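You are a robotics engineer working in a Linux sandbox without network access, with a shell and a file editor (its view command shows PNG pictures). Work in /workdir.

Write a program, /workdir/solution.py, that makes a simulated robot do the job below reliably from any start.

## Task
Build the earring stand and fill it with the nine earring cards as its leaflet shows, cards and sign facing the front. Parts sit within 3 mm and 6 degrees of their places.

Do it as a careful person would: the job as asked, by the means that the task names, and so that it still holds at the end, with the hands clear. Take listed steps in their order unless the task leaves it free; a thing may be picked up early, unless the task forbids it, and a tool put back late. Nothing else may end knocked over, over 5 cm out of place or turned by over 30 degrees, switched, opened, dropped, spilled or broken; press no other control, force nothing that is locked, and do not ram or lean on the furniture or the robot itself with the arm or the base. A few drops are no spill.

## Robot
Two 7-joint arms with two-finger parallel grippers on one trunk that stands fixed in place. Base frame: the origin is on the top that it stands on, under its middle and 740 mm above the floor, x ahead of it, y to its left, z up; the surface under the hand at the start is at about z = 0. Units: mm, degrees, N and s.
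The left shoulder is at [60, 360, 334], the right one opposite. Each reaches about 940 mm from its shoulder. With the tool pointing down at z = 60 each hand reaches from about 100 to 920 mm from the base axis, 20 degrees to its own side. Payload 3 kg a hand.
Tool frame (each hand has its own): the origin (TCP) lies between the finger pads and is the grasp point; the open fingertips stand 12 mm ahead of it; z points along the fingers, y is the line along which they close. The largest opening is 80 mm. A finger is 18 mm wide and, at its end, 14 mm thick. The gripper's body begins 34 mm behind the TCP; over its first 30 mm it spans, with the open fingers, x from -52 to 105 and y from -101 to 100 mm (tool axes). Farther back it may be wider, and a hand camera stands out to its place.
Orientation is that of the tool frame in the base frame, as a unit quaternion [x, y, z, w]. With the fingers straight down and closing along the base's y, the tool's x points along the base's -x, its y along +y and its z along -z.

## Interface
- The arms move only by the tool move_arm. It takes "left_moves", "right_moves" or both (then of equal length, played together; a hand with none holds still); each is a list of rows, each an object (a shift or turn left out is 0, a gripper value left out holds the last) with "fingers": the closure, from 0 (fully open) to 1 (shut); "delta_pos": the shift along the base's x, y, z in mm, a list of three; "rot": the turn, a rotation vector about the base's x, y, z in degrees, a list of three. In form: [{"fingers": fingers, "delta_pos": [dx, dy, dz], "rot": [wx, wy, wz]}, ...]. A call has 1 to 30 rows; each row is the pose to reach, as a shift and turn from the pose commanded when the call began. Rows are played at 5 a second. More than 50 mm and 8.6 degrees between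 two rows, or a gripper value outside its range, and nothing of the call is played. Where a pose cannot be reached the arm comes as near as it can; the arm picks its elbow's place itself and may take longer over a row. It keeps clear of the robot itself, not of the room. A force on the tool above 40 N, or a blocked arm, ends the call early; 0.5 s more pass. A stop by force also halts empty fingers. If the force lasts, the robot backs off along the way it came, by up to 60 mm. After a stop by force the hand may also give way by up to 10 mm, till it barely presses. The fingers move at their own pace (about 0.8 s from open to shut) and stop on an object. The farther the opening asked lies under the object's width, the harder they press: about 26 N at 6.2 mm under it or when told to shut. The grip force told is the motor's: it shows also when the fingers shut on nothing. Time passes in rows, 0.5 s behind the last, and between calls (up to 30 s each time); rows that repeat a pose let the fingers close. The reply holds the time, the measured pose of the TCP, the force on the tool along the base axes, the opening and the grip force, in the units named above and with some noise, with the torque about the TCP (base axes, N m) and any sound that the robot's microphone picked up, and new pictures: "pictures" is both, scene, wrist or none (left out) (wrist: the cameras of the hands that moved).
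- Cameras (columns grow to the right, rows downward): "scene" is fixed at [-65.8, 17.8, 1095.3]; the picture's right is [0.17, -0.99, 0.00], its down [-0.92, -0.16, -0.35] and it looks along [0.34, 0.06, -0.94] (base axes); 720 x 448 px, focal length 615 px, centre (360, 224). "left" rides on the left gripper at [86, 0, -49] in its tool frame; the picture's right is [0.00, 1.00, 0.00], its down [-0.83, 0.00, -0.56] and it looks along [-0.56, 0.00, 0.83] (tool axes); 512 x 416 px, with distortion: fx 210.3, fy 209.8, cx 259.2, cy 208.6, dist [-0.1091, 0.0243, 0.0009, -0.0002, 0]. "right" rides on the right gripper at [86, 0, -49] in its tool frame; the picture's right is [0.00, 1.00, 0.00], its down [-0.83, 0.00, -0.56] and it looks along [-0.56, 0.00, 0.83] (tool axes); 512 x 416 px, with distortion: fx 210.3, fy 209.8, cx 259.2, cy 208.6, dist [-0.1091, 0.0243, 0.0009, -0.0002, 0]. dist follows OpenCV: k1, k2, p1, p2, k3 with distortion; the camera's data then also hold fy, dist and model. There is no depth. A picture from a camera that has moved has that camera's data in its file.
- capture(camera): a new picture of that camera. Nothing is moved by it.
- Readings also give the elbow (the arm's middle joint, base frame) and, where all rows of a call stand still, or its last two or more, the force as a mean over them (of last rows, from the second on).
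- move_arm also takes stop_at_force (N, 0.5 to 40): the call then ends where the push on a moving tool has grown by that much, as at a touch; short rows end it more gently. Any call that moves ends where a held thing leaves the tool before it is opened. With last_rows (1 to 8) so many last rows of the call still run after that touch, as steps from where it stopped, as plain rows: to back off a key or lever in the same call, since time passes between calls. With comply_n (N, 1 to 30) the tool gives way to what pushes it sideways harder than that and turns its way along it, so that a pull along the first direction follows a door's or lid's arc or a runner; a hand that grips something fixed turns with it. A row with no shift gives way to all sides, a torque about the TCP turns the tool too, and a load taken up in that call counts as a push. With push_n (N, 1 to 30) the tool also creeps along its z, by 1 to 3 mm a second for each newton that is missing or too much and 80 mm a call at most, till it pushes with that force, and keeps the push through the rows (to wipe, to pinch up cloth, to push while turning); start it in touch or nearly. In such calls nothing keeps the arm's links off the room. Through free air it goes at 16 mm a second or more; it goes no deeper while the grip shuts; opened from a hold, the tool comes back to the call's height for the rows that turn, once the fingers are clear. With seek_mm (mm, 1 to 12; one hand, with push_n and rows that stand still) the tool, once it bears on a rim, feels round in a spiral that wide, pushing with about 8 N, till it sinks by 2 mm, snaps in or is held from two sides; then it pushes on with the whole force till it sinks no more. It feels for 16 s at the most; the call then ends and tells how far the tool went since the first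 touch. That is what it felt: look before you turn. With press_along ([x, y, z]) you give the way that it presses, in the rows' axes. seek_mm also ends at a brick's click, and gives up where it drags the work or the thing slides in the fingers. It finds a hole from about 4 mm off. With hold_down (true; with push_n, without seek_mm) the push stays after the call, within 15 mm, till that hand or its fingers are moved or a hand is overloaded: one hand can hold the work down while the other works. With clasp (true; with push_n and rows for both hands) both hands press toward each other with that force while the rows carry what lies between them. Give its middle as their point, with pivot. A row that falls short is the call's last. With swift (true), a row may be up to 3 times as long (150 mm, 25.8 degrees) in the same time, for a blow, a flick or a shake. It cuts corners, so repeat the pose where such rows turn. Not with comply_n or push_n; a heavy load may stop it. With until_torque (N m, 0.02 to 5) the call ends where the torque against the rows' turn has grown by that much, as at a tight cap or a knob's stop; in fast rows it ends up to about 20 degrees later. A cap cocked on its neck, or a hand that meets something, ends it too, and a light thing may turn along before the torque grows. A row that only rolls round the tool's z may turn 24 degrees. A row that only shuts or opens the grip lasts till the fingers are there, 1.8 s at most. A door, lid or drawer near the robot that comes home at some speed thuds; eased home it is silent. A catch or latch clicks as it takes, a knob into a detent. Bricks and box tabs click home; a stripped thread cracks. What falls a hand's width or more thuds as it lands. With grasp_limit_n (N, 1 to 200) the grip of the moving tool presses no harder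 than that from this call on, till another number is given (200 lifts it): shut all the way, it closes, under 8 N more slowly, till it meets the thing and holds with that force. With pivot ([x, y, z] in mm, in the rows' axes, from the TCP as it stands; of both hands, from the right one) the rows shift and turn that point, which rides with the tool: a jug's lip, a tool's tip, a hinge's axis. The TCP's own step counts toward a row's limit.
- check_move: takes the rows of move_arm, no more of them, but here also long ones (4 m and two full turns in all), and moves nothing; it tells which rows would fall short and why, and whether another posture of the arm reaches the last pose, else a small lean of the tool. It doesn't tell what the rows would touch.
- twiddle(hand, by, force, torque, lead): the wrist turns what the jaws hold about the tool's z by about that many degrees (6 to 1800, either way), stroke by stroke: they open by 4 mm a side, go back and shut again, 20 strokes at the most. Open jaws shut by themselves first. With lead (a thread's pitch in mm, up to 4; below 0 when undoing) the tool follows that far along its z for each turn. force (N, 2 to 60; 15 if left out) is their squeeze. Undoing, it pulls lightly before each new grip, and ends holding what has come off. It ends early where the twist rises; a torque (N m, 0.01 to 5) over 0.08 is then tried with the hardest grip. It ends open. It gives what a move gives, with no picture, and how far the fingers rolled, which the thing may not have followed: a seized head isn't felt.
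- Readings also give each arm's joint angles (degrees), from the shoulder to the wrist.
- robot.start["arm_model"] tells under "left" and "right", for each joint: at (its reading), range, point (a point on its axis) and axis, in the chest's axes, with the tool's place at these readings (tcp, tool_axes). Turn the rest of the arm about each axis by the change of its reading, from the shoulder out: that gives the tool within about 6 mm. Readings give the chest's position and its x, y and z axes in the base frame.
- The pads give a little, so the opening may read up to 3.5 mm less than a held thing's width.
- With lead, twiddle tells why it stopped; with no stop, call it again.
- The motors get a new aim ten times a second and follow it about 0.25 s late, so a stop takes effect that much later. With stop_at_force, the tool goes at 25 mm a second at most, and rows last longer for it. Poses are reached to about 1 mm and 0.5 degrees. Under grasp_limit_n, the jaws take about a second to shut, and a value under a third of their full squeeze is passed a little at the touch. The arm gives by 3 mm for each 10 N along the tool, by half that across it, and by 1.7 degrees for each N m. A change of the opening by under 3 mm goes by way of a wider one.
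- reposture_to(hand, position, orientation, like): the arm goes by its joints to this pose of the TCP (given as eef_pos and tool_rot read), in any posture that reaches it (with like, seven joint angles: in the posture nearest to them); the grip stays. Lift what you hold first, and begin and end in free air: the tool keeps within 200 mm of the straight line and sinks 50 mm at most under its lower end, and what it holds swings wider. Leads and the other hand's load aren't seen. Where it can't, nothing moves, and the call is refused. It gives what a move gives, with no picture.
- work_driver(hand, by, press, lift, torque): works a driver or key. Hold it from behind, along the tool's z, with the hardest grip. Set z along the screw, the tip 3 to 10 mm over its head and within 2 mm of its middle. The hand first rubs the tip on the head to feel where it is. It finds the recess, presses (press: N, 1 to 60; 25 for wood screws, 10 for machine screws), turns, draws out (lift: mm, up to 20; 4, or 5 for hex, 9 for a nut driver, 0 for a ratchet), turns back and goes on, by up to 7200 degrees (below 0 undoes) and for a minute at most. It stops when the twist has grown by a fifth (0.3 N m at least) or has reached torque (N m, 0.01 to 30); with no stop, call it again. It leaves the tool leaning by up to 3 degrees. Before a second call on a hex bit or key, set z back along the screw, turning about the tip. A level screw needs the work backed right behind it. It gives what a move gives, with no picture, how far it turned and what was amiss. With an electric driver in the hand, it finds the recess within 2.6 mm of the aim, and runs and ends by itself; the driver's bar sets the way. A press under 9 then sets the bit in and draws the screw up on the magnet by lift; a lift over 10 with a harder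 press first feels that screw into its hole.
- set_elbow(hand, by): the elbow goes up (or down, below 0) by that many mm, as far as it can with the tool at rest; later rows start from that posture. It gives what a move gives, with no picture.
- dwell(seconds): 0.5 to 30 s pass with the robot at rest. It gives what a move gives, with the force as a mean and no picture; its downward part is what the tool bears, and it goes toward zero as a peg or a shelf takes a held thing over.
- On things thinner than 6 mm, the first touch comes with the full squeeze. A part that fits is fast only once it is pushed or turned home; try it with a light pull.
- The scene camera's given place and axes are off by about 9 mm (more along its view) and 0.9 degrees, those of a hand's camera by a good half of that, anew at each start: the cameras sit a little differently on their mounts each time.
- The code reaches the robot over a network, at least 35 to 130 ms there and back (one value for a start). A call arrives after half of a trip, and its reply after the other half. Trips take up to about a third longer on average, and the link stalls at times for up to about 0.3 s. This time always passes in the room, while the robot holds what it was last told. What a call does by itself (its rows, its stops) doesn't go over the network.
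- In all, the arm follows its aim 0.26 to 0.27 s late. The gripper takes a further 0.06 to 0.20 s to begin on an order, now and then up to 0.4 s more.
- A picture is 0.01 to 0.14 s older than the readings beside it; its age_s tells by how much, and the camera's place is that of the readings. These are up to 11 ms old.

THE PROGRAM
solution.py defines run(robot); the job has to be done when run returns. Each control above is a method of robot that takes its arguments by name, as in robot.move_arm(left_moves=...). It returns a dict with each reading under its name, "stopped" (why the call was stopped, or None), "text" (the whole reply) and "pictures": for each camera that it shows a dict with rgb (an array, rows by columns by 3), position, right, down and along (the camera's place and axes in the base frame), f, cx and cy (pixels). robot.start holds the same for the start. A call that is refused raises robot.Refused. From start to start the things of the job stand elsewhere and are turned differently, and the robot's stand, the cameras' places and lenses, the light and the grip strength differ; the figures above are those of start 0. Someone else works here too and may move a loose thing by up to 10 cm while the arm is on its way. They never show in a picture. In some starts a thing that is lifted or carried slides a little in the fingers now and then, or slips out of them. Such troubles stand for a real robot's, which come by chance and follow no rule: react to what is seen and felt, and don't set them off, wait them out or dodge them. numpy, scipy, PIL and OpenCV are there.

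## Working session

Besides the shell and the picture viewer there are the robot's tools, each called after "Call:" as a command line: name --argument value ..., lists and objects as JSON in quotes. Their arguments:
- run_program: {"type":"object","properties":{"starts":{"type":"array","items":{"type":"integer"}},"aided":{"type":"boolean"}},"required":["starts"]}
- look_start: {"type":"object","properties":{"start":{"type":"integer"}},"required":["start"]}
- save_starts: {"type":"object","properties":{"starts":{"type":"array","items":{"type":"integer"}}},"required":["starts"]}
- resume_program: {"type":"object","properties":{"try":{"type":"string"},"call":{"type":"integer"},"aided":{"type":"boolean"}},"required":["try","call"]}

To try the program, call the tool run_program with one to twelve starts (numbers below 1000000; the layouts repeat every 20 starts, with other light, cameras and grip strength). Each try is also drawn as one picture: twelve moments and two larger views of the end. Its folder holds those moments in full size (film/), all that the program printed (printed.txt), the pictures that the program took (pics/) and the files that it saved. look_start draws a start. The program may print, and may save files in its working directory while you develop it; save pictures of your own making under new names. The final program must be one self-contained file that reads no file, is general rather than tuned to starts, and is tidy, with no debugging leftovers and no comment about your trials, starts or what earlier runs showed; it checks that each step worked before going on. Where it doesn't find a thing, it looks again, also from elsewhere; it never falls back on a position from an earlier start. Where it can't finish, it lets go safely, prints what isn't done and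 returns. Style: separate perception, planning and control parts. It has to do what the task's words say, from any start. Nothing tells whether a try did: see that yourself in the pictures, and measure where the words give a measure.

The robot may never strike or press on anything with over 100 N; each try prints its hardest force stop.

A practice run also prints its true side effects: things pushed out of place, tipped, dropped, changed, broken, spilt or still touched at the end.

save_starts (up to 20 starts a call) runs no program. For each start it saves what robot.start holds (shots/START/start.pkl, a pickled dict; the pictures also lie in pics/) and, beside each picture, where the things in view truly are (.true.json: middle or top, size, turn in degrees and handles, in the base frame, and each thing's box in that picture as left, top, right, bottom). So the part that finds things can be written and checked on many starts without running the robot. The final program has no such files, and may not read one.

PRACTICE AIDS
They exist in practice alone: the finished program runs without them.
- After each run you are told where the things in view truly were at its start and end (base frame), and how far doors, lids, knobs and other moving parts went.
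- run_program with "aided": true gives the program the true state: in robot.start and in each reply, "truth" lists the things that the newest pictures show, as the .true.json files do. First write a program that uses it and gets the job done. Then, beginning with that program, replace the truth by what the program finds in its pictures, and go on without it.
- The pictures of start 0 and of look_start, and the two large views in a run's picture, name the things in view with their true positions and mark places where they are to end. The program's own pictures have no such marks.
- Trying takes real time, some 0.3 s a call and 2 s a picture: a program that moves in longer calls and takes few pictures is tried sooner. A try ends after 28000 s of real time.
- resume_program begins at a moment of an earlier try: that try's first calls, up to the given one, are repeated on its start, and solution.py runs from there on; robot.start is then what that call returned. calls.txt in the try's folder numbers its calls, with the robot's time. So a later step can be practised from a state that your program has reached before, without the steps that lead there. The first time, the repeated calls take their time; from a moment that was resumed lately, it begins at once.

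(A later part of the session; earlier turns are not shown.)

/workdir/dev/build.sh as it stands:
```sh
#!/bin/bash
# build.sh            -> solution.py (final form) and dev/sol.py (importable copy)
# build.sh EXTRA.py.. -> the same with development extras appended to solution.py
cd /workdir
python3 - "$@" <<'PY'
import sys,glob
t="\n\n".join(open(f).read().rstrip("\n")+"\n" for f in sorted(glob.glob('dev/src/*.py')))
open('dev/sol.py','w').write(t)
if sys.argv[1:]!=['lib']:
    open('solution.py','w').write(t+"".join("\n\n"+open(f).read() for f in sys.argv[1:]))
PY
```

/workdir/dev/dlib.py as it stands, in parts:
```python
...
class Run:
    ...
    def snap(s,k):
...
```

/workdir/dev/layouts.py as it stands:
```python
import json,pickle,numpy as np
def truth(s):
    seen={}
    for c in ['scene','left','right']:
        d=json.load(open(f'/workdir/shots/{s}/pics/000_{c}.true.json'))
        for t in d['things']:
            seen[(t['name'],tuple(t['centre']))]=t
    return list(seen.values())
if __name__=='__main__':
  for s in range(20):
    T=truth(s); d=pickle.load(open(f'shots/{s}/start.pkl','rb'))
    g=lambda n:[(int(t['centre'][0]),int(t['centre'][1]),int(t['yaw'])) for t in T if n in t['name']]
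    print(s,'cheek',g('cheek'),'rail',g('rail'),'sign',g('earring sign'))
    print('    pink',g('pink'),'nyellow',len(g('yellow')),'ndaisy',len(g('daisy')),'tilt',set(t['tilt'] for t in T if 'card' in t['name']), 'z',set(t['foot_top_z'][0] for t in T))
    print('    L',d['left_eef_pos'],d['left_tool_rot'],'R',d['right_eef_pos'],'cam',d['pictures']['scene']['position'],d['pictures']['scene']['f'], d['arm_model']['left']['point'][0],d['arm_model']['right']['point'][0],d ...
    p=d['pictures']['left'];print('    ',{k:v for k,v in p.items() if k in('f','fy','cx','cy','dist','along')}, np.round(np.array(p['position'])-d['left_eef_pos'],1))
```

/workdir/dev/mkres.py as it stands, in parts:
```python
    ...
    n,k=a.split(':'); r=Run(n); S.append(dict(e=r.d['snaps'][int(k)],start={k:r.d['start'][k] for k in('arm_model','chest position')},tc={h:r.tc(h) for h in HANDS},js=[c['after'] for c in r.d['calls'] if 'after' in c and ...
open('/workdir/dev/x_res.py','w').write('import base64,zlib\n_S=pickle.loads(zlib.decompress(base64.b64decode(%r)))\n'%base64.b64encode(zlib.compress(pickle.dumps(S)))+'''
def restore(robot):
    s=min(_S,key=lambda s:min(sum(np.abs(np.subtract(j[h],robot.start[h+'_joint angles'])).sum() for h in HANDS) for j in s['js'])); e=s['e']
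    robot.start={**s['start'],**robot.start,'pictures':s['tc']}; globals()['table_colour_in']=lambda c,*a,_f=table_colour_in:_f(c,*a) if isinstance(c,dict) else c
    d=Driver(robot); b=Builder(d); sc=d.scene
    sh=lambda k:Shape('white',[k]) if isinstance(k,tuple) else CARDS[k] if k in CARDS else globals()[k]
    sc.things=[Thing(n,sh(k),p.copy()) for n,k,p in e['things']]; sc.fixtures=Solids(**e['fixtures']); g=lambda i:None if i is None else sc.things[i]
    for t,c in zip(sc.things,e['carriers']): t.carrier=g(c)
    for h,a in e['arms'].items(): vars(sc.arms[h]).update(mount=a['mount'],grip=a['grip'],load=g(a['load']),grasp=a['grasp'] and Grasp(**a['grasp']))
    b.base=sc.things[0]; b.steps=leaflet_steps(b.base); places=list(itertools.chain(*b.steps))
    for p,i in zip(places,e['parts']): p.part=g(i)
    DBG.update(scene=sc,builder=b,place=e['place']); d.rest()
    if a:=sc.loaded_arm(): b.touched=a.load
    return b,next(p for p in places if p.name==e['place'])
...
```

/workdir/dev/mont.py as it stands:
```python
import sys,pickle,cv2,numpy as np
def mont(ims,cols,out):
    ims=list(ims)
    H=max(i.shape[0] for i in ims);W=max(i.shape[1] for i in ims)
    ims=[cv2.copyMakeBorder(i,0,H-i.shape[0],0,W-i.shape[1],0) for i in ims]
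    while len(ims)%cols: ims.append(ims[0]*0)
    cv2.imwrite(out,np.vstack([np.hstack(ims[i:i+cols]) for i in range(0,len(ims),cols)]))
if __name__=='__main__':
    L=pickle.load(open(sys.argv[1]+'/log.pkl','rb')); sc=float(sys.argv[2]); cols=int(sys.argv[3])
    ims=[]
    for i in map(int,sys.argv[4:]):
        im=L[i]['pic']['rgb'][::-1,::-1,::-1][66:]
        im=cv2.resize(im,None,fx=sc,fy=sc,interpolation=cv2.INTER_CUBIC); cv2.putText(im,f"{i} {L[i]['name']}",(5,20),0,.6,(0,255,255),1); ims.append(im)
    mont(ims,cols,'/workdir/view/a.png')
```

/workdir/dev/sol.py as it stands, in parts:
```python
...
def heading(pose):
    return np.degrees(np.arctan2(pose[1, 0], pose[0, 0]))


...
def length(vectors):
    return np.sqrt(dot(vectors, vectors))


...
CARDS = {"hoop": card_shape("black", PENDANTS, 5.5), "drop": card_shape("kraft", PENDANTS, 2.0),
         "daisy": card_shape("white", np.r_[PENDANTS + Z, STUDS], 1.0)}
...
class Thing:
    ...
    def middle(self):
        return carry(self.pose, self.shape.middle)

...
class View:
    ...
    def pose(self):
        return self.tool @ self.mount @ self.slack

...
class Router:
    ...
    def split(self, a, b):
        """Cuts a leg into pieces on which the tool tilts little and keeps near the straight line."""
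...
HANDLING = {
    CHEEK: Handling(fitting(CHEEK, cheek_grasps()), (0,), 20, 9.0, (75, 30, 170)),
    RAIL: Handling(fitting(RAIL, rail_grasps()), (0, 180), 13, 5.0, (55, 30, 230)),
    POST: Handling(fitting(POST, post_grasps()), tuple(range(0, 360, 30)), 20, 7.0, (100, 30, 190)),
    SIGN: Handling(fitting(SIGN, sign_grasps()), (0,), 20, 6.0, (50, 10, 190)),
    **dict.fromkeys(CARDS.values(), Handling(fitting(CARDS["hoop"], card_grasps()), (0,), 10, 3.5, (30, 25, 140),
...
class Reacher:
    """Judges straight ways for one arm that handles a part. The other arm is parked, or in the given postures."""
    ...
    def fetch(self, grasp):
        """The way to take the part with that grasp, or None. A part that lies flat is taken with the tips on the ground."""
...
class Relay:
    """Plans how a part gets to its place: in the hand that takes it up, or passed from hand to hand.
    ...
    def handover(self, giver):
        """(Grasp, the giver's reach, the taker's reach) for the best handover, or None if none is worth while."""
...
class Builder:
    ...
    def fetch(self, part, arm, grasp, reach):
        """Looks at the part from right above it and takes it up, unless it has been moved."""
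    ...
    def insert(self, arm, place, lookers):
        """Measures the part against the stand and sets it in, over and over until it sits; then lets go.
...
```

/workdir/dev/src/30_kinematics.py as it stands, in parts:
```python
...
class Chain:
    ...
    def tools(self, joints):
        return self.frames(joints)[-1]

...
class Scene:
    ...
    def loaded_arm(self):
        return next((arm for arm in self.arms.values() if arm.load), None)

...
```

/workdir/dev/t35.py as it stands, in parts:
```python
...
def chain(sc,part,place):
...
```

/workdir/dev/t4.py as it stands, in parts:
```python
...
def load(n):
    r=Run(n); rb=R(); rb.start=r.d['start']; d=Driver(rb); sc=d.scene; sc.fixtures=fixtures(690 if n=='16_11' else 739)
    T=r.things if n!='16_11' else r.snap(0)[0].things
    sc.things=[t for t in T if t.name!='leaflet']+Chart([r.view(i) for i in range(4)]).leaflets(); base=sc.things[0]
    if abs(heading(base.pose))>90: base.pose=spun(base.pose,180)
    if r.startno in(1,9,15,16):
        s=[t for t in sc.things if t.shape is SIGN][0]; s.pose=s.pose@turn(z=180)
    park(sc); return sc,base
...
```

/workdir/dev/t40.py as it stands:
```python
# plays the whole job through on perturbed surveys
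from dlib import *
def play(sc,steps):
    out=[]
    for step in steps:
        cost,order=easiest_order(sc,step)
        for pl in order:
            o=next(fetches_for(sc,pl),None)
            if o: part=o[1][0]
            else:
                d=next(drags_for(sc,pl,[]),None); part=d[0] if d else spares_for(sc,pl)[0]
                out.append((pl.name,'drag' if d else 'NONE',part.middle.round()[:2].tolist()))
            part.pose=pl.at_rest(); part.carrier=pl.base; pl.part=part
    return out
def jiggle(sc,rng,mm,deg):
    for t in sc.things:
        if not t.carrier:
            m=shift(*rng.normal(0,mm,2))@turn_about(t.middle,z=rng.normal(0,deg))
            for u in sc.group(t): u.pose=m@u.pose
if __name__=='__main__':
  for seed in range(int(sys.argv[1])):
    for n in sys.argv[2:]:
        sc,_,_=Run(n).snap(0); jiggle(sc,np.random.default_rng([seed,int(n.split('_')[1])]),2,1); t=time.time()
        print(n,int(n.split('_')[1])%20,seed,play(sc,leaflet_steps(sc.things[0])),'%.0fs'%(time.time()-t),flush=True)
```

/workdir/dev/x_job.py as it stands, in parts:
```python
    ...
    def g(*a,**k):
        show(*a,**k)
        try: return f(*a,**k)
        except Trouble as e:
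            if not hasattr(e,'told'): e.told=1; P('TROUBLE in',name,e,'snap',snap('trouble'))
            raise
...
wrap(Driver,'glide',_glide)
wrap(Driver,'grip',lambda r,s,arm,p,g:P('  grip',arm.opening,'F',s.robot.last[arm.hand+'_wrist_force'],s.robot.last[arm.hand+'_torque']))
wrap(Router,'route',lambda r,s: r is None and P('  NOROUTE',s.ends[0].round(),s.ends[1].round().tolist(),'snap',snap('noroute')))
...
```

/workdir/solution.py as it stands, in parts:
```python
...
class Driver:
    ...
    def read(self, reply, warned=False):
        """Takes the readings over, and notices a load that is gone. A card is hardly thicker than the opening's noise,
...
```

```bash
cd /workdir; sed -i "s/sc.fixtures=Solids(\*\*e\['fixtures'\]); g=/sc.fixtures=Solids(**e['fixtures']); sc.meeting_y=meeting_line(Solids(*(v[6:] for v in e['fixtures'].values()))); g=/" dev/mkres.py; cat > dev/t45.py <<'E'
# for each card in the rack: how many fetch options with all others present / only it
import sys; sys.path.insert(0,'/workdir/dev')
from t40 import *
n=sys.argv[1]; sc,_,_=Run(n).snap(0)
if len(sys.argv)>2: jiggle(sc,np.random.default_rng([int(sys.argv[2]),int(n.split('_')[1])]),2,1)
cards=[t for t in sc.things if t.shape in CARDS.values()]
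for c in cards:
    out=[]
    for things in (sc.things,[t for t in sc.things if t is c or t not in cards]):
        s=replace(sc,things=things)
        for a in sc.arms.values():
            R=Reacher(s,a,c); f=[r.cost+g.cost for g in HANDLING[c.shape].grasps if (r:=R.fetch(g))]
            out.append('%s %2d %4.1f'%(a.hand[0],len(f),min(f,default=0)))
    print(c.name,c.middle.round(),'yaw %.0f'%heading(c.pose),'d %.0f'%min(length((c.middle-a.chain.shoulder)[:2]) for a in sc.arms.values()),out)
E
dev/py dev/t45.py 45_117 > /tmp/a.txt & dev/py dev/t45.py 45_117 0 > /tmp/b.txt; wait; cat /tmp/a.txt; echo; cat /tmp/b.txt
```

```text
hoop card [216. 273.  38.] yaw -22 d 179 ['l  3  4.7', 'r  0  0.0', 'l  4  3.9', 'r  3  3.0']
drop card [239. 328.  38.] yaw -22 d 182 ['l  0  0.0', 'r  0  0.0', 'l  4  3.0', 'r  3  3.1']
daisy card [261. 382.  38.] yaw -22 d 202 ['l 19  2.3', 'r 14  4.2', 'l 20  2.3', 'r 17  3.1']
hoop card [258. 256.  38.] yaw -22 d 224 ['l 13  2.5', 'r 90  0.4', 'l 20  2.5', 'r 102  0.4']
drop card [280. 311.  38.] yaw -22 d 226 ['l  9  4.5', 'r 85  0.5', 'l 26  2.4', 'r 92  0.5']
daisy card [303. 365.  38.] yaw -22 d 243 ['l 41  2.3', 'r 52  0.6', 'l 43  2.3', 'r 69  0.6']
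hoop card [300. 239.  38.] yaw -22 d 269 ['l 48  2.5', 'r 90  0.4', 'l 67  2.5', 'r 105  0.4']
drop card [322. 294.  38.] yaw -22 d 270 ['l 45  3.1', 'r 85  0.9', 'l 65  2.5', 'r 92  0.9']
daisy card [344. 348.  38.] yaw -22 d 285 ['l 55  2.0', 'r 54  0.9', 'l 62  2.0', 'r 73  0.9']

hoop card [216. 278.  38.] yaw -24 d 176 ['l  0  0.0', 'r  0  0.0', 'l  1  3.9', 'r  3  3.1']
drop card [240. 332.  38.] yaw -24 d 182 ['l  1  9.0', 'r  0  0.0', 'l  7  2.5', 'r  3  3.0']
daisy card [264. 386.  38.] yaw -24 d 206 ['l 21  2.3', 'r 24  3.6', 'l 22  2.3', 'r 28  3.1']
hoop card [257. 260.  38.] yaw -24 d 221 ['l  9  2.5', 'r 90  0.4', 'l 20  2.5', 'r 102  0.4']
drop card [281. 314.  38.] yaw -24 d 226 ['l  8  4.1', 'r 83  0.5', 'l 24  2.4', 'r 90  0.5']
daisy card [305. 368.  38.] yaw -24 d 245 ['l 42  2.3', 'r 52  0.9', 'l 46  2.3', 'r 69  0.9']
hoop card [299. 242.  38.] yaw -24 d 266 ['l 48  2.5', 'r 90  0.4', 'l 67  2.5', 'r 103  0.4']
drop card [322. 296.  38.] yaw -24 d 270 ['l 50  3.0', 'r 85  0.5', 'l 70  2.4', 'r 92  0.5']
daisy card [346. 350.  38.] yaw -24 d 286 ['l 53  1.9', 'r 52  0.6', 'l 60  1.9', 'r 70  0.6']
```

```bash
cd /workdir; cat > dev/t46.py <<'E'
import sys; sys.path.insert(0,'/workdir/dev')
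from dlib import *
import re
r=Run(sys.argv[1])
for l in open(r.dir+'/dbg.txt'):
    if 'HANDOVER' in l:
        k=int(l.split()[-1]); sc,pls,pl=r.snap(k); a=sc.loaded_arm(); out=[]
        a.grasp=min(HANDLING[a.load.shape].grasps,key=lambda g:np.abs(g.pose-a.grasp.pose).sum()+abs(g.rock-a.grasp.rock))
        for y in (0,100):
            sc.meeting_y=y; t=time.time(); h=Relay(sc,a.load,pl).handover(a)
            out.append(h and '%s %s c %.1f %.1f'%(h[0].pose[:3,3],h[1].tools[1][:3,3].round(),h[1].cost,h[2].cost))
        print(k,a.load.name,a.hand,out,flush=True)
E
dev/py dev/t46.py 46_132 > /tmp/a.txt & dev/py dev/t46.py 46_142 > /tmp/b.txt; wait; cat /tmp/a.txt /tmp/b.txt | tr -s ' '
```

```text
2 cheek right ['[ 47. 0. 101.] [427. -29. 296.] c 0.4 0.8', '[ 47. 0. 101.] [509. 71. 214.] c 0.5 0.8']
3 cheek right ['[ 47. 0. 101.] [424. -29. 300.] c 0.1 0.7', '[ 47. 0. 101.] [424. 71. 300.] c 0.1 0.7']
11 cheek right ['[-51. 0. 32.] [421. -55. 305.] c 0.9 0.9', '[-51. 0. 32.] [421. 45. 305.] c 1.0 0.8']
12 cheek left ['[51. 0. 65.] [509. 52. 242.] c 1.8 1.7', '[51. 0. 65.] [498. 152. 229.] c 1.4 2.4']
13 cheek right ['[ 32. 0. 105.] [423. -22. 396.] c 0.5 0.6', '[ 32. 0. 105.] [508. 78. 225.] c 0.7 0.7']
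25 cheek left ['[-51. 0. 32.] [394. 48. 380.] c 1.0 1.1', '[-51. 0. 32.] [394. 148. 210.] c 1.5 1.9']
26 cheek right ['[ 32. 0. 105.] [420. -55. 397.] c 0.7 0.8', '[ 32. 0. 105.] [420. 45. 397.] c 0.8 0.7']
60 daisy card left ['[0. 0. 2.] [510. 30. 230.] c 1.7 1.8', '[0. 0. 2.] [510. 130. 230.] c 1.5 2.2']
61 daisy card right ['[ 0. 21. 60.] [420. -29. 320.] c 1.1 1.0', '[ 0. 21. 60.] [420. 71. 320.] c 1.3 0.9']
62 daisy card left ['[ 0. -13. 67.] [330. 16. 317.] c 1.2 1.4', '[ 0. -13. 67.] [337. 114. 317.] c 0.9 0.9']
67 daisy card left ['[ 0. -13. 67.] [330. 18. 316.] c 1.1 1.1', '[ 0. -13. 67.] [510. 118. 236.] c 1.0 1.3']
74 drop card left ['[ 0. -13. 67.] [330. 18. 316.] c 1.1 1.1', '[ 0. -13. 67.] [510. 118. 236.] c 1.0 1.3']
75 drop card left ['[ 0. -13. 67.] [330. 19. 318.] c 0.7 0.8', '[ 0. -13. 67.] [420. 119. 238.] c 0.9 1.1']
2 cheek right ['[ 47. 0. 101.] [427. -29. 296.] c 0.4 0.7', '[ 47. 0. 101.] [509. 71. 214.] c 0.5 0.8']
6 cheek right ['[51. 0. 65.] [512. -21. 237.] c 1.3 1.1', '[51. 0. 65.] [512. 79. 237.] c 1.3 0.9']
11 cheek right ['[ 32. 0. 105.] [511. -44. 201.] c 0.7 1.3', '[ 32. 0. 105.] [435. 56. 285.] c 0.7 1.5']
51 daisy card left ['[ 0. -13. 70.] [330. 18. 315.] c 1.1 1.1', '[ 0. -13. 70.] [518. 116. 235.] c 0.7 1.4']
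60 drop card left ['[ 0. -13. 67.] [330. 18. 315.] c 1.2 0.7', '[ 0. -13. 67.] [338. 116. 315.] c 0.8 0.5']
65 drop card left ['[ 2. 0. 33.] [510. 6. 230.] c 1.9 1.8', '[ 2. 0. 33.] [510. 106. 230.] c 1.6 2.2']
66 drop card right ['[0. 0. 2.] [414. -13. 223.] c 0.8 1.3', '[0. 0. 2.] [414. 87. 223.] c 0.8 1.7']
67 drop card left ['[ 0. 0. 67.] [510. 32. 235.] c 2.1 1.9', '[ 0. 0. 67.] [510. 132. 235.] c 2.1 1.9']
```

```bash
cd /workdir; sed -i "s/^wrap(Driver,'grip'/wrap(Driver,'set_fingers',lambda r,s,arm,o:o or P('  shut',arm.opening))\nwrap(Driver,'grip'/" dev/x_debug.py; dev/build.sh dev/x_debug.py dev/x_job.py; rm -rf dev/src_047; cp -r dev/src dev/src_047; python3 -c "import ast;ast.parse(open('solution.py').read())"; df -h /workdir | tail -1
```

```text
/dev/vda        252G  6.5G   75G   8% /
```

Call:
run_program --starts '[143,144,145,147,148,150,152,153,155,159,162,172]'

```text
start 143: the program ran to its end; ended at 1503 s after 866 calls; force stops 0; side effects: none; picture: runs/047_start143/film.png
truly, at the start (base frame, mm): stepped cheek middle [325.0, -94.0, 66.0], turned -86.0 degrees; sign post middle [425.0, -88.0, 112.0], turned -86.0 degrees; stepped cheek middle [328.0, -138.0, 66.0], turned -86.0 degrees; sign post middle [428.0, -132.0, 112.0], turned -86.0 degrees; slotted rail middle [242.0, -202.0, 10.0], turned 4.0 degrees; slotted rail middle [316.0, -250.0, 10.0], turned 0.0 degrees; slotted rail middle [312.0, -334.0, 10.0], turned -17.0 degrees; earring sign middle [448.0, 297.0, 18.0], turned -102.0 degrees; pink drop earring card middle [251.0, 337.0, 38.0], turned -102.0 degrees; daisy earring card middle [263.0, 395.0, 38.0], turned -102.0 degrees; pink drop earring card middle [295.0, 328.0, 38.0], turned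 -102.0 degrees; daisy earring card middle [307.0, 385.0, 38.0], turned -102.0 degrees; yellow hoop earring card middle [239.0, 279.0, 38.0], turned -102.0 degrees; daisy earring card middle [351.0, 376.0, 38.0], turned -102.0 degrees; yellow hoop earring card middle [283.0, 270.0, 38.0], turned -102.0 degrees; pink drop earring card middle [339.0, 319.0, 38.0], turned -102.0 degrees
truly, at the end (base frame, mm): stepped cheek middle [322.0, 177.0, 66.0], turned -90.0 degrees; sign post middle [400.0, 20.0, 112.0], turned -90.0 degrees; stepped cheek middle [322.0, -17.0, 66.0], turned -90.0 degrees; sign post middle [400.0, 140.0, 112.0], turned -60.0 degrees; slotted rail middle [322.0, 80.0, 89.0], turned 90.0 degrees; slotted rail middle [275.0, 80.0, 55.0], turned 90.0 degrees; slotted rail middle [368.0, 80.0, 123.0], turned 90.0 degrees; earring sign middle [401.0, 81.0, 216.0], turned -90.0 degrees; pink drop earring card middle [270.0, 139.0, 87.0], turned -90.0 degrees; daisy earring card middle [317.0, 139.0, 121.0], turned -90.0 degrees; pink drop earring card middle [364.0, 80.0, 155.0], turned -90.0 degrees; daisy earring card middle [317.0, 21.0, 121.0], turned -90.0 degrees; yellow hoop earring card middle [364.0, 139.0, 155.0], turned -90.0 degrees; daisy earring card middle [270.0, 81.0, 87.0], turned -90.0 degrees; yellow hoop earring card middle [364.0, 21.0, 155.0], turned -90.0 degrees; pink drop earring card middle [270.0, 22.0, 87.0], turned -90.0 degrees
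The stand is built and filled.

start 144: the program ran to its end; ended at 1820 s after 1144 calls; force stops 0; side effects: none; picture: runs/047_start144/film.png
truly, at the start (base frame, mm): stepped cheek middle [361.0, -244.0, 66.0], turned -96.0 degrees; sign post middle [460.0, -254.0, 112.0], turned -96.0 degrees; stepped cheek middle [356.0, -288.0, 66.0], turned -96.0 degrees; sign post middle [456.0, -298.0, 112.0], turned -96.0 degrees; slotted rail middle [363.0, -353.0, 10.0], turned 4.0 degrees; slotted rail middle [355.0, -396.0, 10.0], turned 0.0 degrees; slotted rail middle [269.0, -477.0, 10.0], turned 9.0 degrees; earring sign middle [418.0, 157.0, 18.0], turned -83.0 degrees; pink drop earring card middle [181.0, 209.0, 38.0], turned -113.0 degrees; daisy earring card middle [204.0, 264.0, 38.0], turned -113.0 degrees; pink drop earring card middle [222.0, 192.0, 38.0], turned -113.0 degrees; daisy earring card middle [246.0, 246.0, 38.0], turned -113.0 degrees; yellow hoop earring card middle [158.0, 155.0, 38.0], turned -113.0 degrees; daisy earring card middle [287.0, 228.0, 38.0], turned -113.0 degrees; yellow hoop earring card middle [199.0, 137.0, 38.0], turned -113.0 degrees; pink drop earring card middle [264.0, 174.0, 38.0], turned -113.0 degrees
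truly, at the end (base frame, mm): stepped cheek middle [322.0, 27.0, 66.0], turned -90.0 degrees; sign post middle [400.0, -10.0, 112.0], turned -90.0 degrees; stepped cheek middle [322.0, -167.0, 66.0], turned -90.0 degrees; sign post middle [400.0, -130.0, 112.0], turned -90.0 degrees; slotted rail middle [322.0, -70.0, 89.0], turned 90.0 degrees; slotted rail middle [275.0, -70.0, 55.0], turned 90.0 degrees; slotted rail middle [368.0, -70.0, 123.0], turned 90.0 degrees; earring sign middle [399.0, -71.0, 216.0], turned -90.0 degrees; pink drop earring card middle [364.0, -71.0, 155.0], turned -90.0 degrees; daisy earring card middle [317.0, -129.0, 121.0], turned -90.0 degrees; pink drop earring card middle [270.0, -11.0, 87.0], turned -90.0 degrees; daisy earring card middle [317.0, -12.0, 121.0], turned -90.0 degrees; yellow hoop earring card middle [364.0, -11.0, 155.0], turned -90.0 degrees; daisy earring card middle [270.0, -70.0, 87.0], turned -90.0 degrees; yellow hoop earring card middle [317.0, -70.0, 121.0], turned -90.0 degrees; pink drop earring card middle [270.0, -129.0, 87.0], turned -90.0 degrees
sign: the sign slipped out of the fingers
The stand is built and filled.

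start 145: the program ran to its end; ended at 1491 s after 909 calls; force stops 0; side effects: none; picture: runs/047_start145/film.png
truly, at the start (base frame, mm): stepped cheek middle [322.0, -245.0, 66.0], turned -92.0 degrees; sign post middle [422.0, -247.0, 112.0], turned -92.0 degrees; stepped cheek middle [321.0, -289.0, 66.0], turned -92.0 degrees; sign post middle [421.0, -291.0, 112.0], turned -92.0 degrees; slotted rail middle [382.0, -356.0, 10.0], turned -2.0 degrees; slotted rail middle [351.0, -403.0, 10.0], turned 1.0 degrees; slotted rail middle [393.0, -481.0, 10.0], turned 17.0 degrees; earring sign middle [407.0, 199.0, 18.0], turned -103.0 degrees; pink drop earring card middle [192.0, 205.0, 38.0], turned -87.0 degrees; daisy earring card middle [190.0, 264.0, 38.0], turned -87.0 degrees; pink drop earring card middle [237.0, 207.0, 38.0], turned -87.0 degrees; daisy earring card middle [235.0, 266.0, 38.0], turned -87.0 degrees; yellow hoop earring card middle [195.0, 146.0, 38.0], turned -87.0 degrees; daisy earring card middle [280.0, 268.0, 38.0], turned -87.0 degrees; yellow hoop earring card middle [240.0, 148.0, 38.0], turned -87.0 degrees; pink drop earring card middle [282.0, 209.0, 38.0], turned -87.0 degrees
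truly, at the end (base frame, mm): stepped cheek middle [322.0, -167.0, 66.0], turned -90.0 degrees; sign post middle [400.0, -130.0, 112.0], turned -90.0 degrees; stepped cheek middle [322.0, 27.0, 66.0], turned -90.0 degrees; sign post middle [400.0, -10.0, 112.0], turned -60.0 degrees; slotted rail middle [368.0, -70.0, 123.0], turned 90.0 degrees; slotted rail middle [321.0, -70.0, 89.0], turned 90.0 degrees; slotted rail middle [274.0, -70.0, 55.0], turned 90.0 degrees; earring sign middle [400.0, -71.0, 216.0], turned -90.0 degrees; pink drop earring card middle [364.0, -70.0, 155.0], turned -90.0 degrees; daisy earring card middle [317.0, -129.0, 121.0], turned -90.0 degrees; pink drop earring card middle [270.0, -11.0, 87.0], turned -90.0 degrees; daisy earring card middle [317.0, -12.0, 121.0], turned -90.0 degrees; yellow hoop earring card middle [317.0, -70.0, 121.0], turned -90.0 degrees; daisy earring card middle [270.0, -71.0, 87.0], turned -90.0 degrees; yellow hoop earring card middle [364.0, -129.0, 155.0], turned -90.0 degrees; pink drop earring card middle [270.0, -128.0, 87.0], turned -90.0 degrees
The stand is built and filled.

start 147: the program ran to its end; ended at 1556 s after 903 calls; force stops 0; side effects: none; picture: runs/047_start147/film.png
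truly, at the start (base frame, mm): stepped cheek middle [366.0, -134.0, 66.0], turned -88.0 degrees; sign post middle [466.0, -131.0, 112.0], turned -88.0 degrees; stepped cheek middle [368.0, -178.0, 66.0], turned -88.0 degrees; sign post middle [468.0, -175.0, 112.0], turned -88.0 degrees; slotted rail middle [359.0, -248.0, 10.0], turned 3.0 degrees; slotted rail middle [411.0, -308.0, 10.0], turned -170.0 degrees; slotted rail middle [309.0, -391.0, 10.0], turned -169.0 degrees; earring sign middle [460.0, 275.0, 18.0], turned -90.0 degrees; pink drop earring card middle [301.0, 330.0, 38.0], turned -104.0 degrees; daisy earring card middle [315.0, 388.0, 38.0], turned -104.0 degrees; pink drop earring card middle [344.0, 319.0, 38.0], turned -104.0 degrees; daisy earring card middle [359.0, 377.0, 38.0], turned -104.0 degrees; yellow hoop earring card middle [286.0, 273.0, 38.0], turned -104.0 degrees; daisy earring card middle [402.0, 366.0, 38.0], turned -104.0 degrees; yellow hoop earring card middle [330.0, 262.0, 38.0], turned -104.0 degrees; pink drop earring card middle [388.0, 308.0, 38.0], turned -104.0 degrees
truly, at the end (base frame, mm): stepped cheek middle [322.0, 127.0, 66.0], turned -90.0 degrees; sign post middle [400.0, 90.0, 112.0], turned -90.0 degrees; stepped cheek middle [322.0, -67.0, 66.0], turned -90.0 degrees; sign post middle [400.0, -30.0, 112.0], turned -90.0 degrees; slotted rail middle [322.0, 30.0, 89.0], turned 90.0 degrees; slotted rail middle [274.0, 30.0, 55.0], turned -90.0 degrees; slotted rail middle [368.0, 30.0, 123.0], turned -90.0 degrees; earring sign middle [401.0, 30.0, 216.0], turned -90.0 degrees; pink drop earring card middle [270.0, -29.0, 87.0], turned -90.0 degrees; daisy earring card middle [317.0, -29.0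, 121.0], turned -90.0 degrees; pink drop earring card middle [270.0, 89.0, 87.0], turned -90.0 degrees; daisy earring card middle [270.0, 30.0, 87.0], turned -90.0 degrees; yellow hoop earring card middle [317.0, 30.0, 121.0], turned -90.0 degrees; daisy earring card middle [317.0, 88.0, 121.0], turned -90.0 degrees; yellow hoop earring card middle [364.0, -30.0, 155.0], turned -90.0 degrees; pink drop earring card middle [364.0, 29.0, 155.0], turned -90.0 degrees
The stand is built and filled.

start 148: the program ran to its end; ended at 1864 s after 1098 calls; force stops 0; side effects: none; picture: runs/047_start148/film.png
truly, at the start (base frame, mm): stepped cheek middle [281.0, -202.0, 66.0], turned -91.0 degrees; sign post middle [381.0, -203.0, 112.0], turned -91.0 degrees; stepped cheek middle [281.0, -246.0, 66.0], turned -91.0 degrees; sign post middle [381.0, -247.0, 112.0], turned -91.0 degrees; slotted rail middle [350.0, -298.0, 10.0], turned -3.0 degrees; slotted rail middle [236.0, -352.0, 10.0], turned 3.0 degrees; slotted rail middle [392.0, -427.0, 10.0], turned -18.0 degrees; earring sign middle [442.0, 261.0, 18.0], turned -87.0 degrees; pink drop earring card middle [275.0, 216.0, 38.0], turned -81.0 degrees; daisy earring card middle [266.0, 274.0, 38.0], turned -81.0 degrees; pink drop earring card middle [320.0, 223.0, 38.0], turned -81.0 degrees; daisy earring card middle [310.0, 281.0, 38.0], turned -81.0 degrees; yellow hoop earring card middle [285.0, 157.0, 38.0], turned -81.0 degrees; daisy earring card middle [355.0, 288.0, 38.0], turned -81.0 degrees; yellow hoop earring card middle [329.0, 165.0, 38.0], turned -81.0 degrees; pink drop earring card middle [364.0, 230.0, 38.0], turned -81.0 degrees
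truly, at the end (base frame, mm): stepped cheek middle [322.0, -117.0, 66.0], turned -90.0 degrees; sign post middle [400.0, 40.0, 112.0], turned -90.0 degrees; stepped cheek middle [322.0, 77.0, 66.0], turned -90.0 degrees; sign post middle [400.0, -80.0, 112.0], turned -90.0 degrees; slotted rail middle [368.0, -20.0, 123.0], turned 90.0 degrees; slotted rail middle [274.0, -20.0, 55.0], turned -90.0 degrees; slotted rail middle [322.0, -20.0, 89.0], turned 90.0 degrees; earring sign middle [401.0, -21.0, 216.0], turned -90.0 degrees; pink drop earring card middle [270.0, 40.0, 87.0], turned -90.0 degrees; daisy earring card middle [317.0, 38.0, 121.0], turned -90.0 degrees; pink drop earring card middle [270.0, -78.0, 87.0], turned -90.0 degrees; daisy earring card middle [270.0, -19.0, 87.0], turned -90.0 degrees; yellow hoop earring card middle [364.0, 39.0, 155.0], turned -90.0 degrees; daisy earring card middle [317.0, -79.0, 121.0], turned -90.0 degrees; yellow hoop earring card middle [317.0, -21.0, 121.0], turned -90.0 degrees; pink drop earring card middle [364.0, -20.0, 155.0], turned -90.0 degrees
The stand is built and filled.

start 150: the program ran to its end; ended at 1446 s after 854 calls; force stops 0; side effects: none; picture: runs/047_start150/film.png
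truly, at the start (base frame, mm): stepped cheek middle [422.0, -197.0, 66.0], turned -92.0 degrees; sign post middle [522.0, -201.0, 112.0], turned -92.0 degrees; stepped cheek middle [420.0, -241.0, 66.0], turned -92.0 degrees; sign post middle [520.0, -245.0, 112.0], turned -92.0 degrees; slotted rail middle [414.0, -305.0, 10.0], turned -2.0 degrees; slotted rail middle [356.0, -351.0, 10.0], turned 3.0 degrees; slotted rail middle [319.0, -436.0, 10.0], turned -6.0 degrees; earring sign middle [474.0, 196.0, 18.0], turned -98.0 degrees; pink drop earring card middle [285.0, 240.0, 38.0], turned -75.0 degrees; daisy earring card middle [269.0, 297.0, 38.0], turned -75.0 degrees; pink drop earring card middle [329.0, 252.0, 38.0], turned -75.0 degrees; daisy earring card middle [313.0, 309.0, 38.0], turned -75.0 degrees; yellow hoop earring card middle [301.0, 183.0, 38.0], turned -75.0 degrees; daisy earring card middle [356.0, 321.0, 38.0], turned -75.0 degrees; yellow hoop earring card middle [344.0, 195.0, 38.0], turned -75.0 degrees; pink drop earring card middle [372.0, 264.0, 38.0], turned -75.0 degrees
truly, at the end (base frame, mm): stepped cheek middle [322.0, 77.0, 66.0], turned -90.0 degrees; sign post middle [400.0, -80.0, 112.0], turned -90.0 degrees; stepped cheek middle [322.0, -117.0, 66.0], turned -90.0 degrees; sign post middle [400.0, 40.0, 112.0], turned -60.0 degrees; slotted rail middle [322.0, -20.0, 89.0], turned 90.0 degrees; slotted rail middle [275.0, -20.0, 55.0], turned 90.0 degrees; slotted rail middle [369.0, -20.0, 123.0], turned 90.0 degrees; earring sign middle [400.0, -21.0, 216.0], turned -90.0 degrees; pink drop earring card middle [270.0, -79.0, 87.0], turned -90.0 degrees; daisy earring card middle [317.0, -79.0, 121.0],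 turned -90.0 degrees; pink drop earring card middle [270.0, 38.0, 87.0], turned -90.0 degrees; daisy earring card middle [270.0, -20.0, 87.0], turned -90.0 degrees; yellow hoop earring card middle [365.0, 39.0, 155.0], turned -90.0 degrees; daisy earring card middle [318.0, 39.0, 121.0], turned -90.0 degrees; yellow hoop earring card middle [318.0, -21.0, 121.0], turned -90.0 degrees; pink drop earring card middle [365.0, -20.0, 155.0], turned -90.0 degrees
The stand is built and filled.

start 152: the program ran to its end; ended at 2221 s after 1385 calls; force stops 0; side effects: none; picture: runs/047_start152/film.png
truly, at the start (base frame, mm): stepped cheek middle [218.0, 262.0, 66.0], turned -86.0 degrees; sign post middle [317.0, 268.0, 112.0], turned -86.0 degrees; stepped cheek middle [220.0, 218.0, 66.0], turned -86.0 degrees; sign post middle [320.0, 224.0, 112.0], turned -86.0 degrees; slotted rail middle [349.0, 148.0, 10.0], turned -9.0 degrees; slotted rail middle [304.0, -17.0, 10.0], turned -3.0 degrees; slotted rail middle [309.0, 68.0, 10.0], turned 7.0 degrees; earring sign middle [463.0, 634.0, 18.0], turned -92.0 degrees; pink drop earring card middle [205.0, 677.0, 38.0], turned -91.0 degrees; daisy earring card middle [206.0, 736.0, 38.0], turned -91.0 degrees; pink drop earring card middle [250.0, 677.0, 38.0], turned -91.0 degrees; daisy earring card middle [251.0, 736.0, 38.0], turned -91.0 degrees; yellow hoop earring card middle [205.0, 618.0, 38.0], turned -91.0 degrees; daisy earring card middle [296.0, 735.0, 38.0], turned -91.0 degrees; yellow hoop earring card middle [250.0, 618.0, 38.0], turned -91.0 degrees; pink drop earring card middle [295.0, 676.0, 38.0], turned -91.0 degrees
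truly, at the end (base frame, mm): stepped cheek middle [322.0, 333.0, 66.0], turned -90.0 degrees; sign post middle [400.0, 490.0, 112.0], turned -60.0 degrees; stepped cheek middle [321.0, 527.0, 66.0], turned -90.0 degrees; sign post middle [400.0, 370.0, 112.0], turned -60.0 degrees; slotted rail middle [275.0, 430.0, 55.0], turned -90.0 degrees; slotted rail middle [368.0, 431.0, 123.0], turned 90.0 degrees; slotted rail middle [321.0, 430.0, 89.0], turned -90.0 degrees; earring sign middle [401.0, 431.0, 216.0], turned -90.0 degrees; pink drop earring card middle [270.0, 370.0, 87.0], turned -90.0 degrees; daisy earring card middle [316.0, 488.0, 121.0], turned -90.0 degrees; pink drop earring card middle [270.0, 488.0, 87.0], turned -90.0 degrees; daisy earring card middle [270.0, 430.0, 87.0], turned -90.0 degrees; yellow hoop earring card middle [317.0, 430.0, 121.0], turned -90.0 degrees; daisy earring card middle [317.0, 372.0, 121.0], turned -90.0 degrees; yellow hoop earring card middle [364.0, 371.0, 155.0], turned -90.0 degrees; pink drop earring card middle [364.0, 431.0, 155.0], turned -90.0 degrees
left cheek: the left arm finds no way
The stand is built and filled.

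start 153: the program ran to its end; ended at 1625 s after 1037 calls; force stops 0; side effects: none; picture: runs/047_start153/film.png
truly, at the start (base frame, mm): stepped cheek middle [233.0, -231.0, 66.0], turned -96.0 degrees; sign post middle [332.0, -241.0, 112.0], turned -96.0 degrees; stepped cheek middle [228.0, -275.0, 66.0], turned -96.0 degrees; sign post middle [328.0, -285.0, 112.0], turned -96.0 degrees; slotted rail middle [492.0, -191.0, 10.0], turned 100.0 degrees; slotted rail middle [363.0, -352.0, 10.0], turned -11.0 degrees; slotted rail middle [360.0, -484.0, 10.0], turned 15.0 degrees; earring sign middle [460.0, 204.0, 18.0], turned -90.0 degrees; pink drop earring card middle [217.0, 163.0, 38.0], turned -70.0 degrees; daisy earring card middle [197.0, 218.0, 38.0], turned -70.0 degrees; pink drop earring card middle [260.0, 178.0, 38.0], turned -70.0 degrees; daisy earring card middle [239.0, 234.0, 38.0], turned -70.0 degrees; yellow hoop earring card middle [238.0, 107.0, 38.0], turned -70.0 degrees; daisy earring card middle [282.0, 249.0, 38.0], turned -70.0 degrees; yellow hoop earring card middle [280.0, 123.0, 38.0], turned -70.0 degrees; pink drop earring card middle [302.0, 194.0, 38.0], turned -70.0 degrees
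truly, at the end (base frame, mm): stepped cheek middle [322.0, -167.0, 66.0], turned -90.0 degrees; sign post middle [400.0, -130.0, 112.0], turned -90.0 degrees; stepped cheek middle [322.0, 27.0, 66.0], turned -90.0 degrees; sign post middle [400.0, -10.0, 112.0], turned -90.0 degrees; slotted rail middle [275.0, -69.0, 55.0], turned -90.0 degrees; slotted rail middle [369.0, -70.0, 123.0], turned 90.0 degrees; slotted rail middle [322.0, -70.0, 89.0], turned 90.0 degrees; earring sign middle [399.0, -70.0, 216.0], turned -90.0 degrees; pink drop earring card middle [270.0, -10.0, 87.0], turned -90.0 degrees; daisy earring card middle [317.0, -129.0, 121.0], turned -90.0 degrees; pink drop earring card middle [270.0, -128.0, 87.0], turned -90.0 degrees; daisy earring card middle [317.0, -11.0, 121.0], turned -90.0 degrees; yellow hoop earring card middle [364.0, -10.0, 155.0], turned -90.0 degrees; daisy earring card middle [270.0, -70.0, 87.0], turned -90.0 degrees; yellow hoop earring card middle [317.0, -70.0, 121.0], turned -90.0 degrees; pink drop earring card middle [364.0, -69.0, 155.0], turned -90.0 degrees
bottom rail: the fingers met something over the rail
The stand is built and filled.

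start 155: the program ran to its end; ended at 1902 s after 1146 calls; force stops 0; side effects: none; picture: runs/047_start155/film.png
truly, at the start (base frame, mm): stepped cheek middle [212.0, 137.0, 66.0], turned -102.0 degrees; sign post middle [310.0, 116.0, 112.0], turned -102.0 degrees; stepped cheek middle [203.0, 94.0, 66.0], turned -102.0 degrees; sign post middle [301.0, 73.0, 112.0], turned -102.0 degrees; slotted rail middle [351.0, 8.0, 10.0], turned 2.0 degrees; slotted rail middle [546.0, 127.0, 10.0], turned 101.0 degrees; slotted rail middle [384.0, -98.0, 10.0], turned 172.0 degrees; earring sign middle [424.0, 542.0, 18.0], turned 59.0 degrees; pink drop earring card middle [227.0, 599.0, 38.0], turned -82.0 degrees; daisy earring card middle [219.0, 657.0, 38.0], turned -82.0 degrees; pink drop earring card middle [272.0, 605.0, 38.0], turned -82.0 degrees; daisy earring card middle [263.0, 663.0, 38.0], turned -82.0 degrees; yellow hoop earring card middle [236.0, 540.0, 38.0], turned -82.0 degrees; daisy earring card middle [308.0, 670.0, 38.0], turned -82.0 degrees; yellow hoop earring card middle [280.0, 547.0, 38.0], turned -82.0 degrees; pink drop earring card middle [316.0, 612.0, 38.0], turned -82.0 degrees
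truly, at the end (base frame, mm): stepped cheek middle [321.0, 233.0, 66.0], turned -90.0 degrees; sign post middle [400.0, 390.0, 112.0], turned -60.0 degrees; stepped cheek middle [321.0, 427.0, 66.0], turned -90.0 degrees; sign post middle [400.0, 270.0, 112.0], turned -60.0 degrees; slotted rail middle [368.0, 331.0, 123.0], turned 90.0 degrees; slotted rail middle [321.0, 330.0, 89.0], turned -90.0 degrees; slotted rail middle [274.0, 330.0, 55.0], turned -90.0 degrees; earring sign middle [400.0, 329.0, 216.0], turned -90.0 degrees; pink drop earring card middle [270.0, 388.0, 87.0], turned -90.0 degrees; daisy earring card middle [316.0, 388.0, 121.0], turned -90.0 degrees; pink drop earring card middle [270.0, 271.0, 87.0], turned -90.0 degrees; daisy earring card middle [270.0, 330.0, 87.0], turned -90.0 degrees; yellow hoop earring card middle [316.0, 330.0, 121.0], turned -90.0 degrees; daisy earring card middle [316.0, 271.0, 121.0], turned -90.0 degrees; yellow hoop earring card middle [364.0, 390.0, 155.0], turned -90.0 degrees; pink drop earring card middle [364.0, 331.0, 155.0], turned -90.0 degrees
The stand is built and filled.

start 159: the program ran to its end; ended at 1640 s after 953 calls; force stops 0; side effects: none; picture: runs/047_start159/film.png
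truly, at the start (base frame, mm): stepped cheek middle [365.0, -232.0, 66.0], turned -98.0 degrees; sign post middle [464.0, -246.0, 112.0], turned -98.0 degrees; stepped cheek middle [359.0, -276.0, 66.0], turned -98.0 degrees; sign post middle [458.0, -290.0, 112.0], turned -98.0 degrees; slotted rail middle [358.0, -348.0, 10.0], turned 5.0 degrees; slotted rail middle [191.0, -474.0, 10.0], turned -177.0 degrees; slotted rail middle [535.0, -400.0, 10.0], turned 1.0 degrees; earring sign middle [382.0, 246.0, 18.0], turned -96.0 degrees; pink drop earring card middle [182.0, 211.0, 38.0], turned -121.0 degrees; daisy earring card middle [212.0, 261.0, 38.0], turned -121.0 degrees; pink drop earring card middle [221.0, 187.0, 38.0], turned -121.0 degrees; daisy earring card middle [251.0, 238.0, 38.0], turned -121.0 degrees; yellow hoop earring card middle [152.0, 160.0, 38.0], turned -121.0 degrees; daisy earring card middle [290.0, 215.0, 38.0], turned -121.0 degrees; yellow hoop earring card middle [190.0, 137.0, 38.0], turned -121.0 degrees; pink drop earring card middle [259.0, 164.0, 38.0], turned -121.0 degrees
truly, at the end (base frame, mm): stepped cheek middle [322.0, 27.0, 66.0], turned -90.0 degrees; sign post middle [400.0, -130.0, 112.0], turned -90.0 degrees; stepped cheek middle [322.0, -167.0, 66.0], turned -90.0 degrees; sign post middle [400.0, -10.0, 112.0], turned 94.0 degrees; slotted rail middle [369.0, -70.0, 123.0], turned 90.0 degrees; slotted rail middle [274.0, -70.0, 55.0], turned -90.0 degrees; slotted rail middle [321.0, -70.0, 89.0], turned -90.0 degrees; earring sign middle [401.0, -71.0, 216.0], turned -90.0 degrees; pink drop earring card middle [364.0, -71.0, 155.0], turned -90.0 degrees; daisy earring card middle [317.0, -11.0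, 121.0], turned -90.0 degrees; pink drop earring card middle [270.0, -129.0, 87.0], turned -90.0 degrees; daisy earring card middle [317.0, -129.0, 121.0], turned -90.0 degrees; yellow hoop earring card middle [364.0, -130.0, 155.0], turned -90.0 degrees; daisy earring card middle [270.0, -70.0, 87.0], turned -90.0 degrees; yellow hoop earring card middle [317.0, -71.0, 121.0], turned -90.0 degrees; pink drop earring card middle [270.0, -11.0, 87.0], turned -90.0 degrees
The stand is built and filled.

start 162: the program ran to its end; ended at 2000 s after 1226 calls; force stops 0; side effects: none; picture: runs/047_start162/film.png
truly, at the start (base frame, mm): stepped cheek middle [219.0, 249.0, 66.0], turned -86.0 degrees; sign post middle [319.0, 256.0, 112.0], turned -86.0 degrees; stepped cheek middle [222.0, 206.0, 66.0], turned -86.0 degrees; sign post middle [322.0, 212.0, 112.0], turned -86.0 degrees; slotted rail middle [370.0, 156.0, 10.0], turned 0.0 degrees; slotted rail middle [607.0, 181.0, 10.0], turned -20.0 degrees; slotted rail middle [317.0, 16.0, 10.0], turned -13.0 degrees; earring sign middle [381.0, 717.0, 18.0], turned -98.0 degrees; pink drop earring card middle [180.0, 690.0, 38.0], turned -76.0 degrees; daisy earring card middle [166.0, 747.0, 38.0], turned -76.0 degrees; pink drop earring card middle [223.0, 700.0, 38.0], turned -76.0 degrees; daisy earring card middle [209.0, 758.0, 38.0], turned -76.0 degrees; yellow hoop earring card middle [194.0, 632.0, 38.0], turned -76.0 degrees; daisy earring card middle [253.0, 769.0, 38.0], turned -76.0 degrees; yellow hoop earring card middle [237.0, 643.0, 38.0], turned -76.0 degrees; pink drop earring card middle [267.0, 711.0, 38.0], turned -76.0 degrees
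truly, at the end (base frame, mm): stepped cheek middle [322.0, 333.0, 66.0], turned -90.0 degrees; sign post middle [400.0, 490.0, 112.0], turned -60.0 degrees; stepped cheek middle [322.0, 527.0, 66.0], turned -90.0 degrees; sign post middle [400.0, 370.0, 112.0], turned -60.0 degrees; slotted rail middle [369.0, 430.0, 123.0], turned -90.0 degrees; slotted rail middle [322.0, 430.0, 89.0], turned 90.0 degrees; slotted rail middle [275.0, 430.0, 55.0], turned -90.0 degrees; earring sign middle [400.0, 430.0, 216.0], turned -90.0 degrees; pink drop earring card middle [270.0, 371.0, 87.0], turned -90.0 degrees; daisy earring card middle [317.0, 489.0, 121.0], turned -90.0 degrees; pink drop earring card middle [270.0, 488.0, 87.0], turned -90.0 degrees; daisy earring card middle [270.0, 430.0, 87.0], turned -90.0 degrees; yellow hoop earring card middle [317.0, 429.0, 121.0], turned -90.0 degrees; daisy earring card middle [317.0, 371.0, 121.0], turned -90.0 degrees; yellow hoop earring card middle [364.0, 371.0, 155.0], turned -90.0 degrees; pink drop earring card middle [364.0, 429.0, 155.0], turned -90.0 degrees
left cheek: the left arm finds no way
The stand is built and filled.

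start 172: the program ran to its end; ended at 2022 s after 1241 calls; force stops 0; side effects: none; picture: runs/047_start172/film.png
truly, at the start (base frame, mm): stepped cheek middle [218.0, 262.0, 66.0], turned -86.0 degrees; sign post middle [317.0, 268.0, 112.0], turned -86.0 degrees; stepped cheek middle [220.0, 218.0, 66.0], turned -86.0 degrees; sign post middle [320.0, 224.0, 112.0], turned -86.0 degrees; slotted rail middle [349.0, 148.0, 10.0], turned -9.0 degrees; slotted rail middle [304.0, -17.0, 10.0], turned -3.0 degrees; slotted rail middle [309.0, 68.0, 10.0], turned 7.0 degrees; earring sign middle [463.0, 634.0, 18.0], turned -92.0 degrees; pink drop earring card middle [205.0, 677.0, 38.0], turned -91.0 degrees; daisy earring card middle [206.0, 736.0, 38.0], turned -91.0 degrees; pink drop earring card middle [250.0, 677.0, 38.0], turned -91.0 degrees; daisy earring card middle [251.0, 736.0, 38.0], turned -91.0 degrees; yellow hoop earring card middle [205.0, 618.0, 38.0], turned -91.0 degrees; daisy earring card middle [296.0, 735.0, 38.0], turned -91.0 degrees; yellow hoop earring card middle [250.0, 618.0, 38.0], turned -91.0 degrees; pink drop earring card middle [295.0, 676.0, 38.0], turned -91.0 degrees
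truly, at the end (base frame, mm): stepped cheek middle [322.0, 333.0, 66.0], turned -90.0 degrees; sign post middle [400.0, 490.0, 112.0], turned -59.0 degrees; stepped cheek middle [322.0, 527.0, 66.0], turned -90.0 degrees; sign post middle [400.0, 370.0, 112.0], turned -61.0 degrees; slotted rail middle [321.0, 430.0, 89.0], turned 90.0 degrees; slotted rail middle [369.0, 430.0, 123.0], turned 90.0 degrees; slotted rail middle [275.0, 430.0, 55.0], turned 90.0 degrees; earring sign middle [401.0, 431.0, 216.0], turned -90.0 degrees; pink drop earring card middle [270.0, 488.0, 87.0], turned -90.0 degrees; daisy earring card middle [317.0, 489.0, 121.0], turned -90.0 degrees; pink drop earring card middle [270.0, 371.0, 87.0], turned -90.0 degrees; daisy earring card middle [317.0, 371.0, 121.0], turned -90.0 degrees; yellow hoop earring card middle [317.0, 429.0, 121.0], turned -90.0 degrees; daisy earring card middle [270.0, 430.0, 87.0], turned -90.0 degrees; yellow hoop earring card middle [364.0, 371.0, 155.0], turned -90.0 degrees; pink drop earring card middle [364.0, 430.0, 155.0], turned -90.0 degrees
The stand is built and filled.
```

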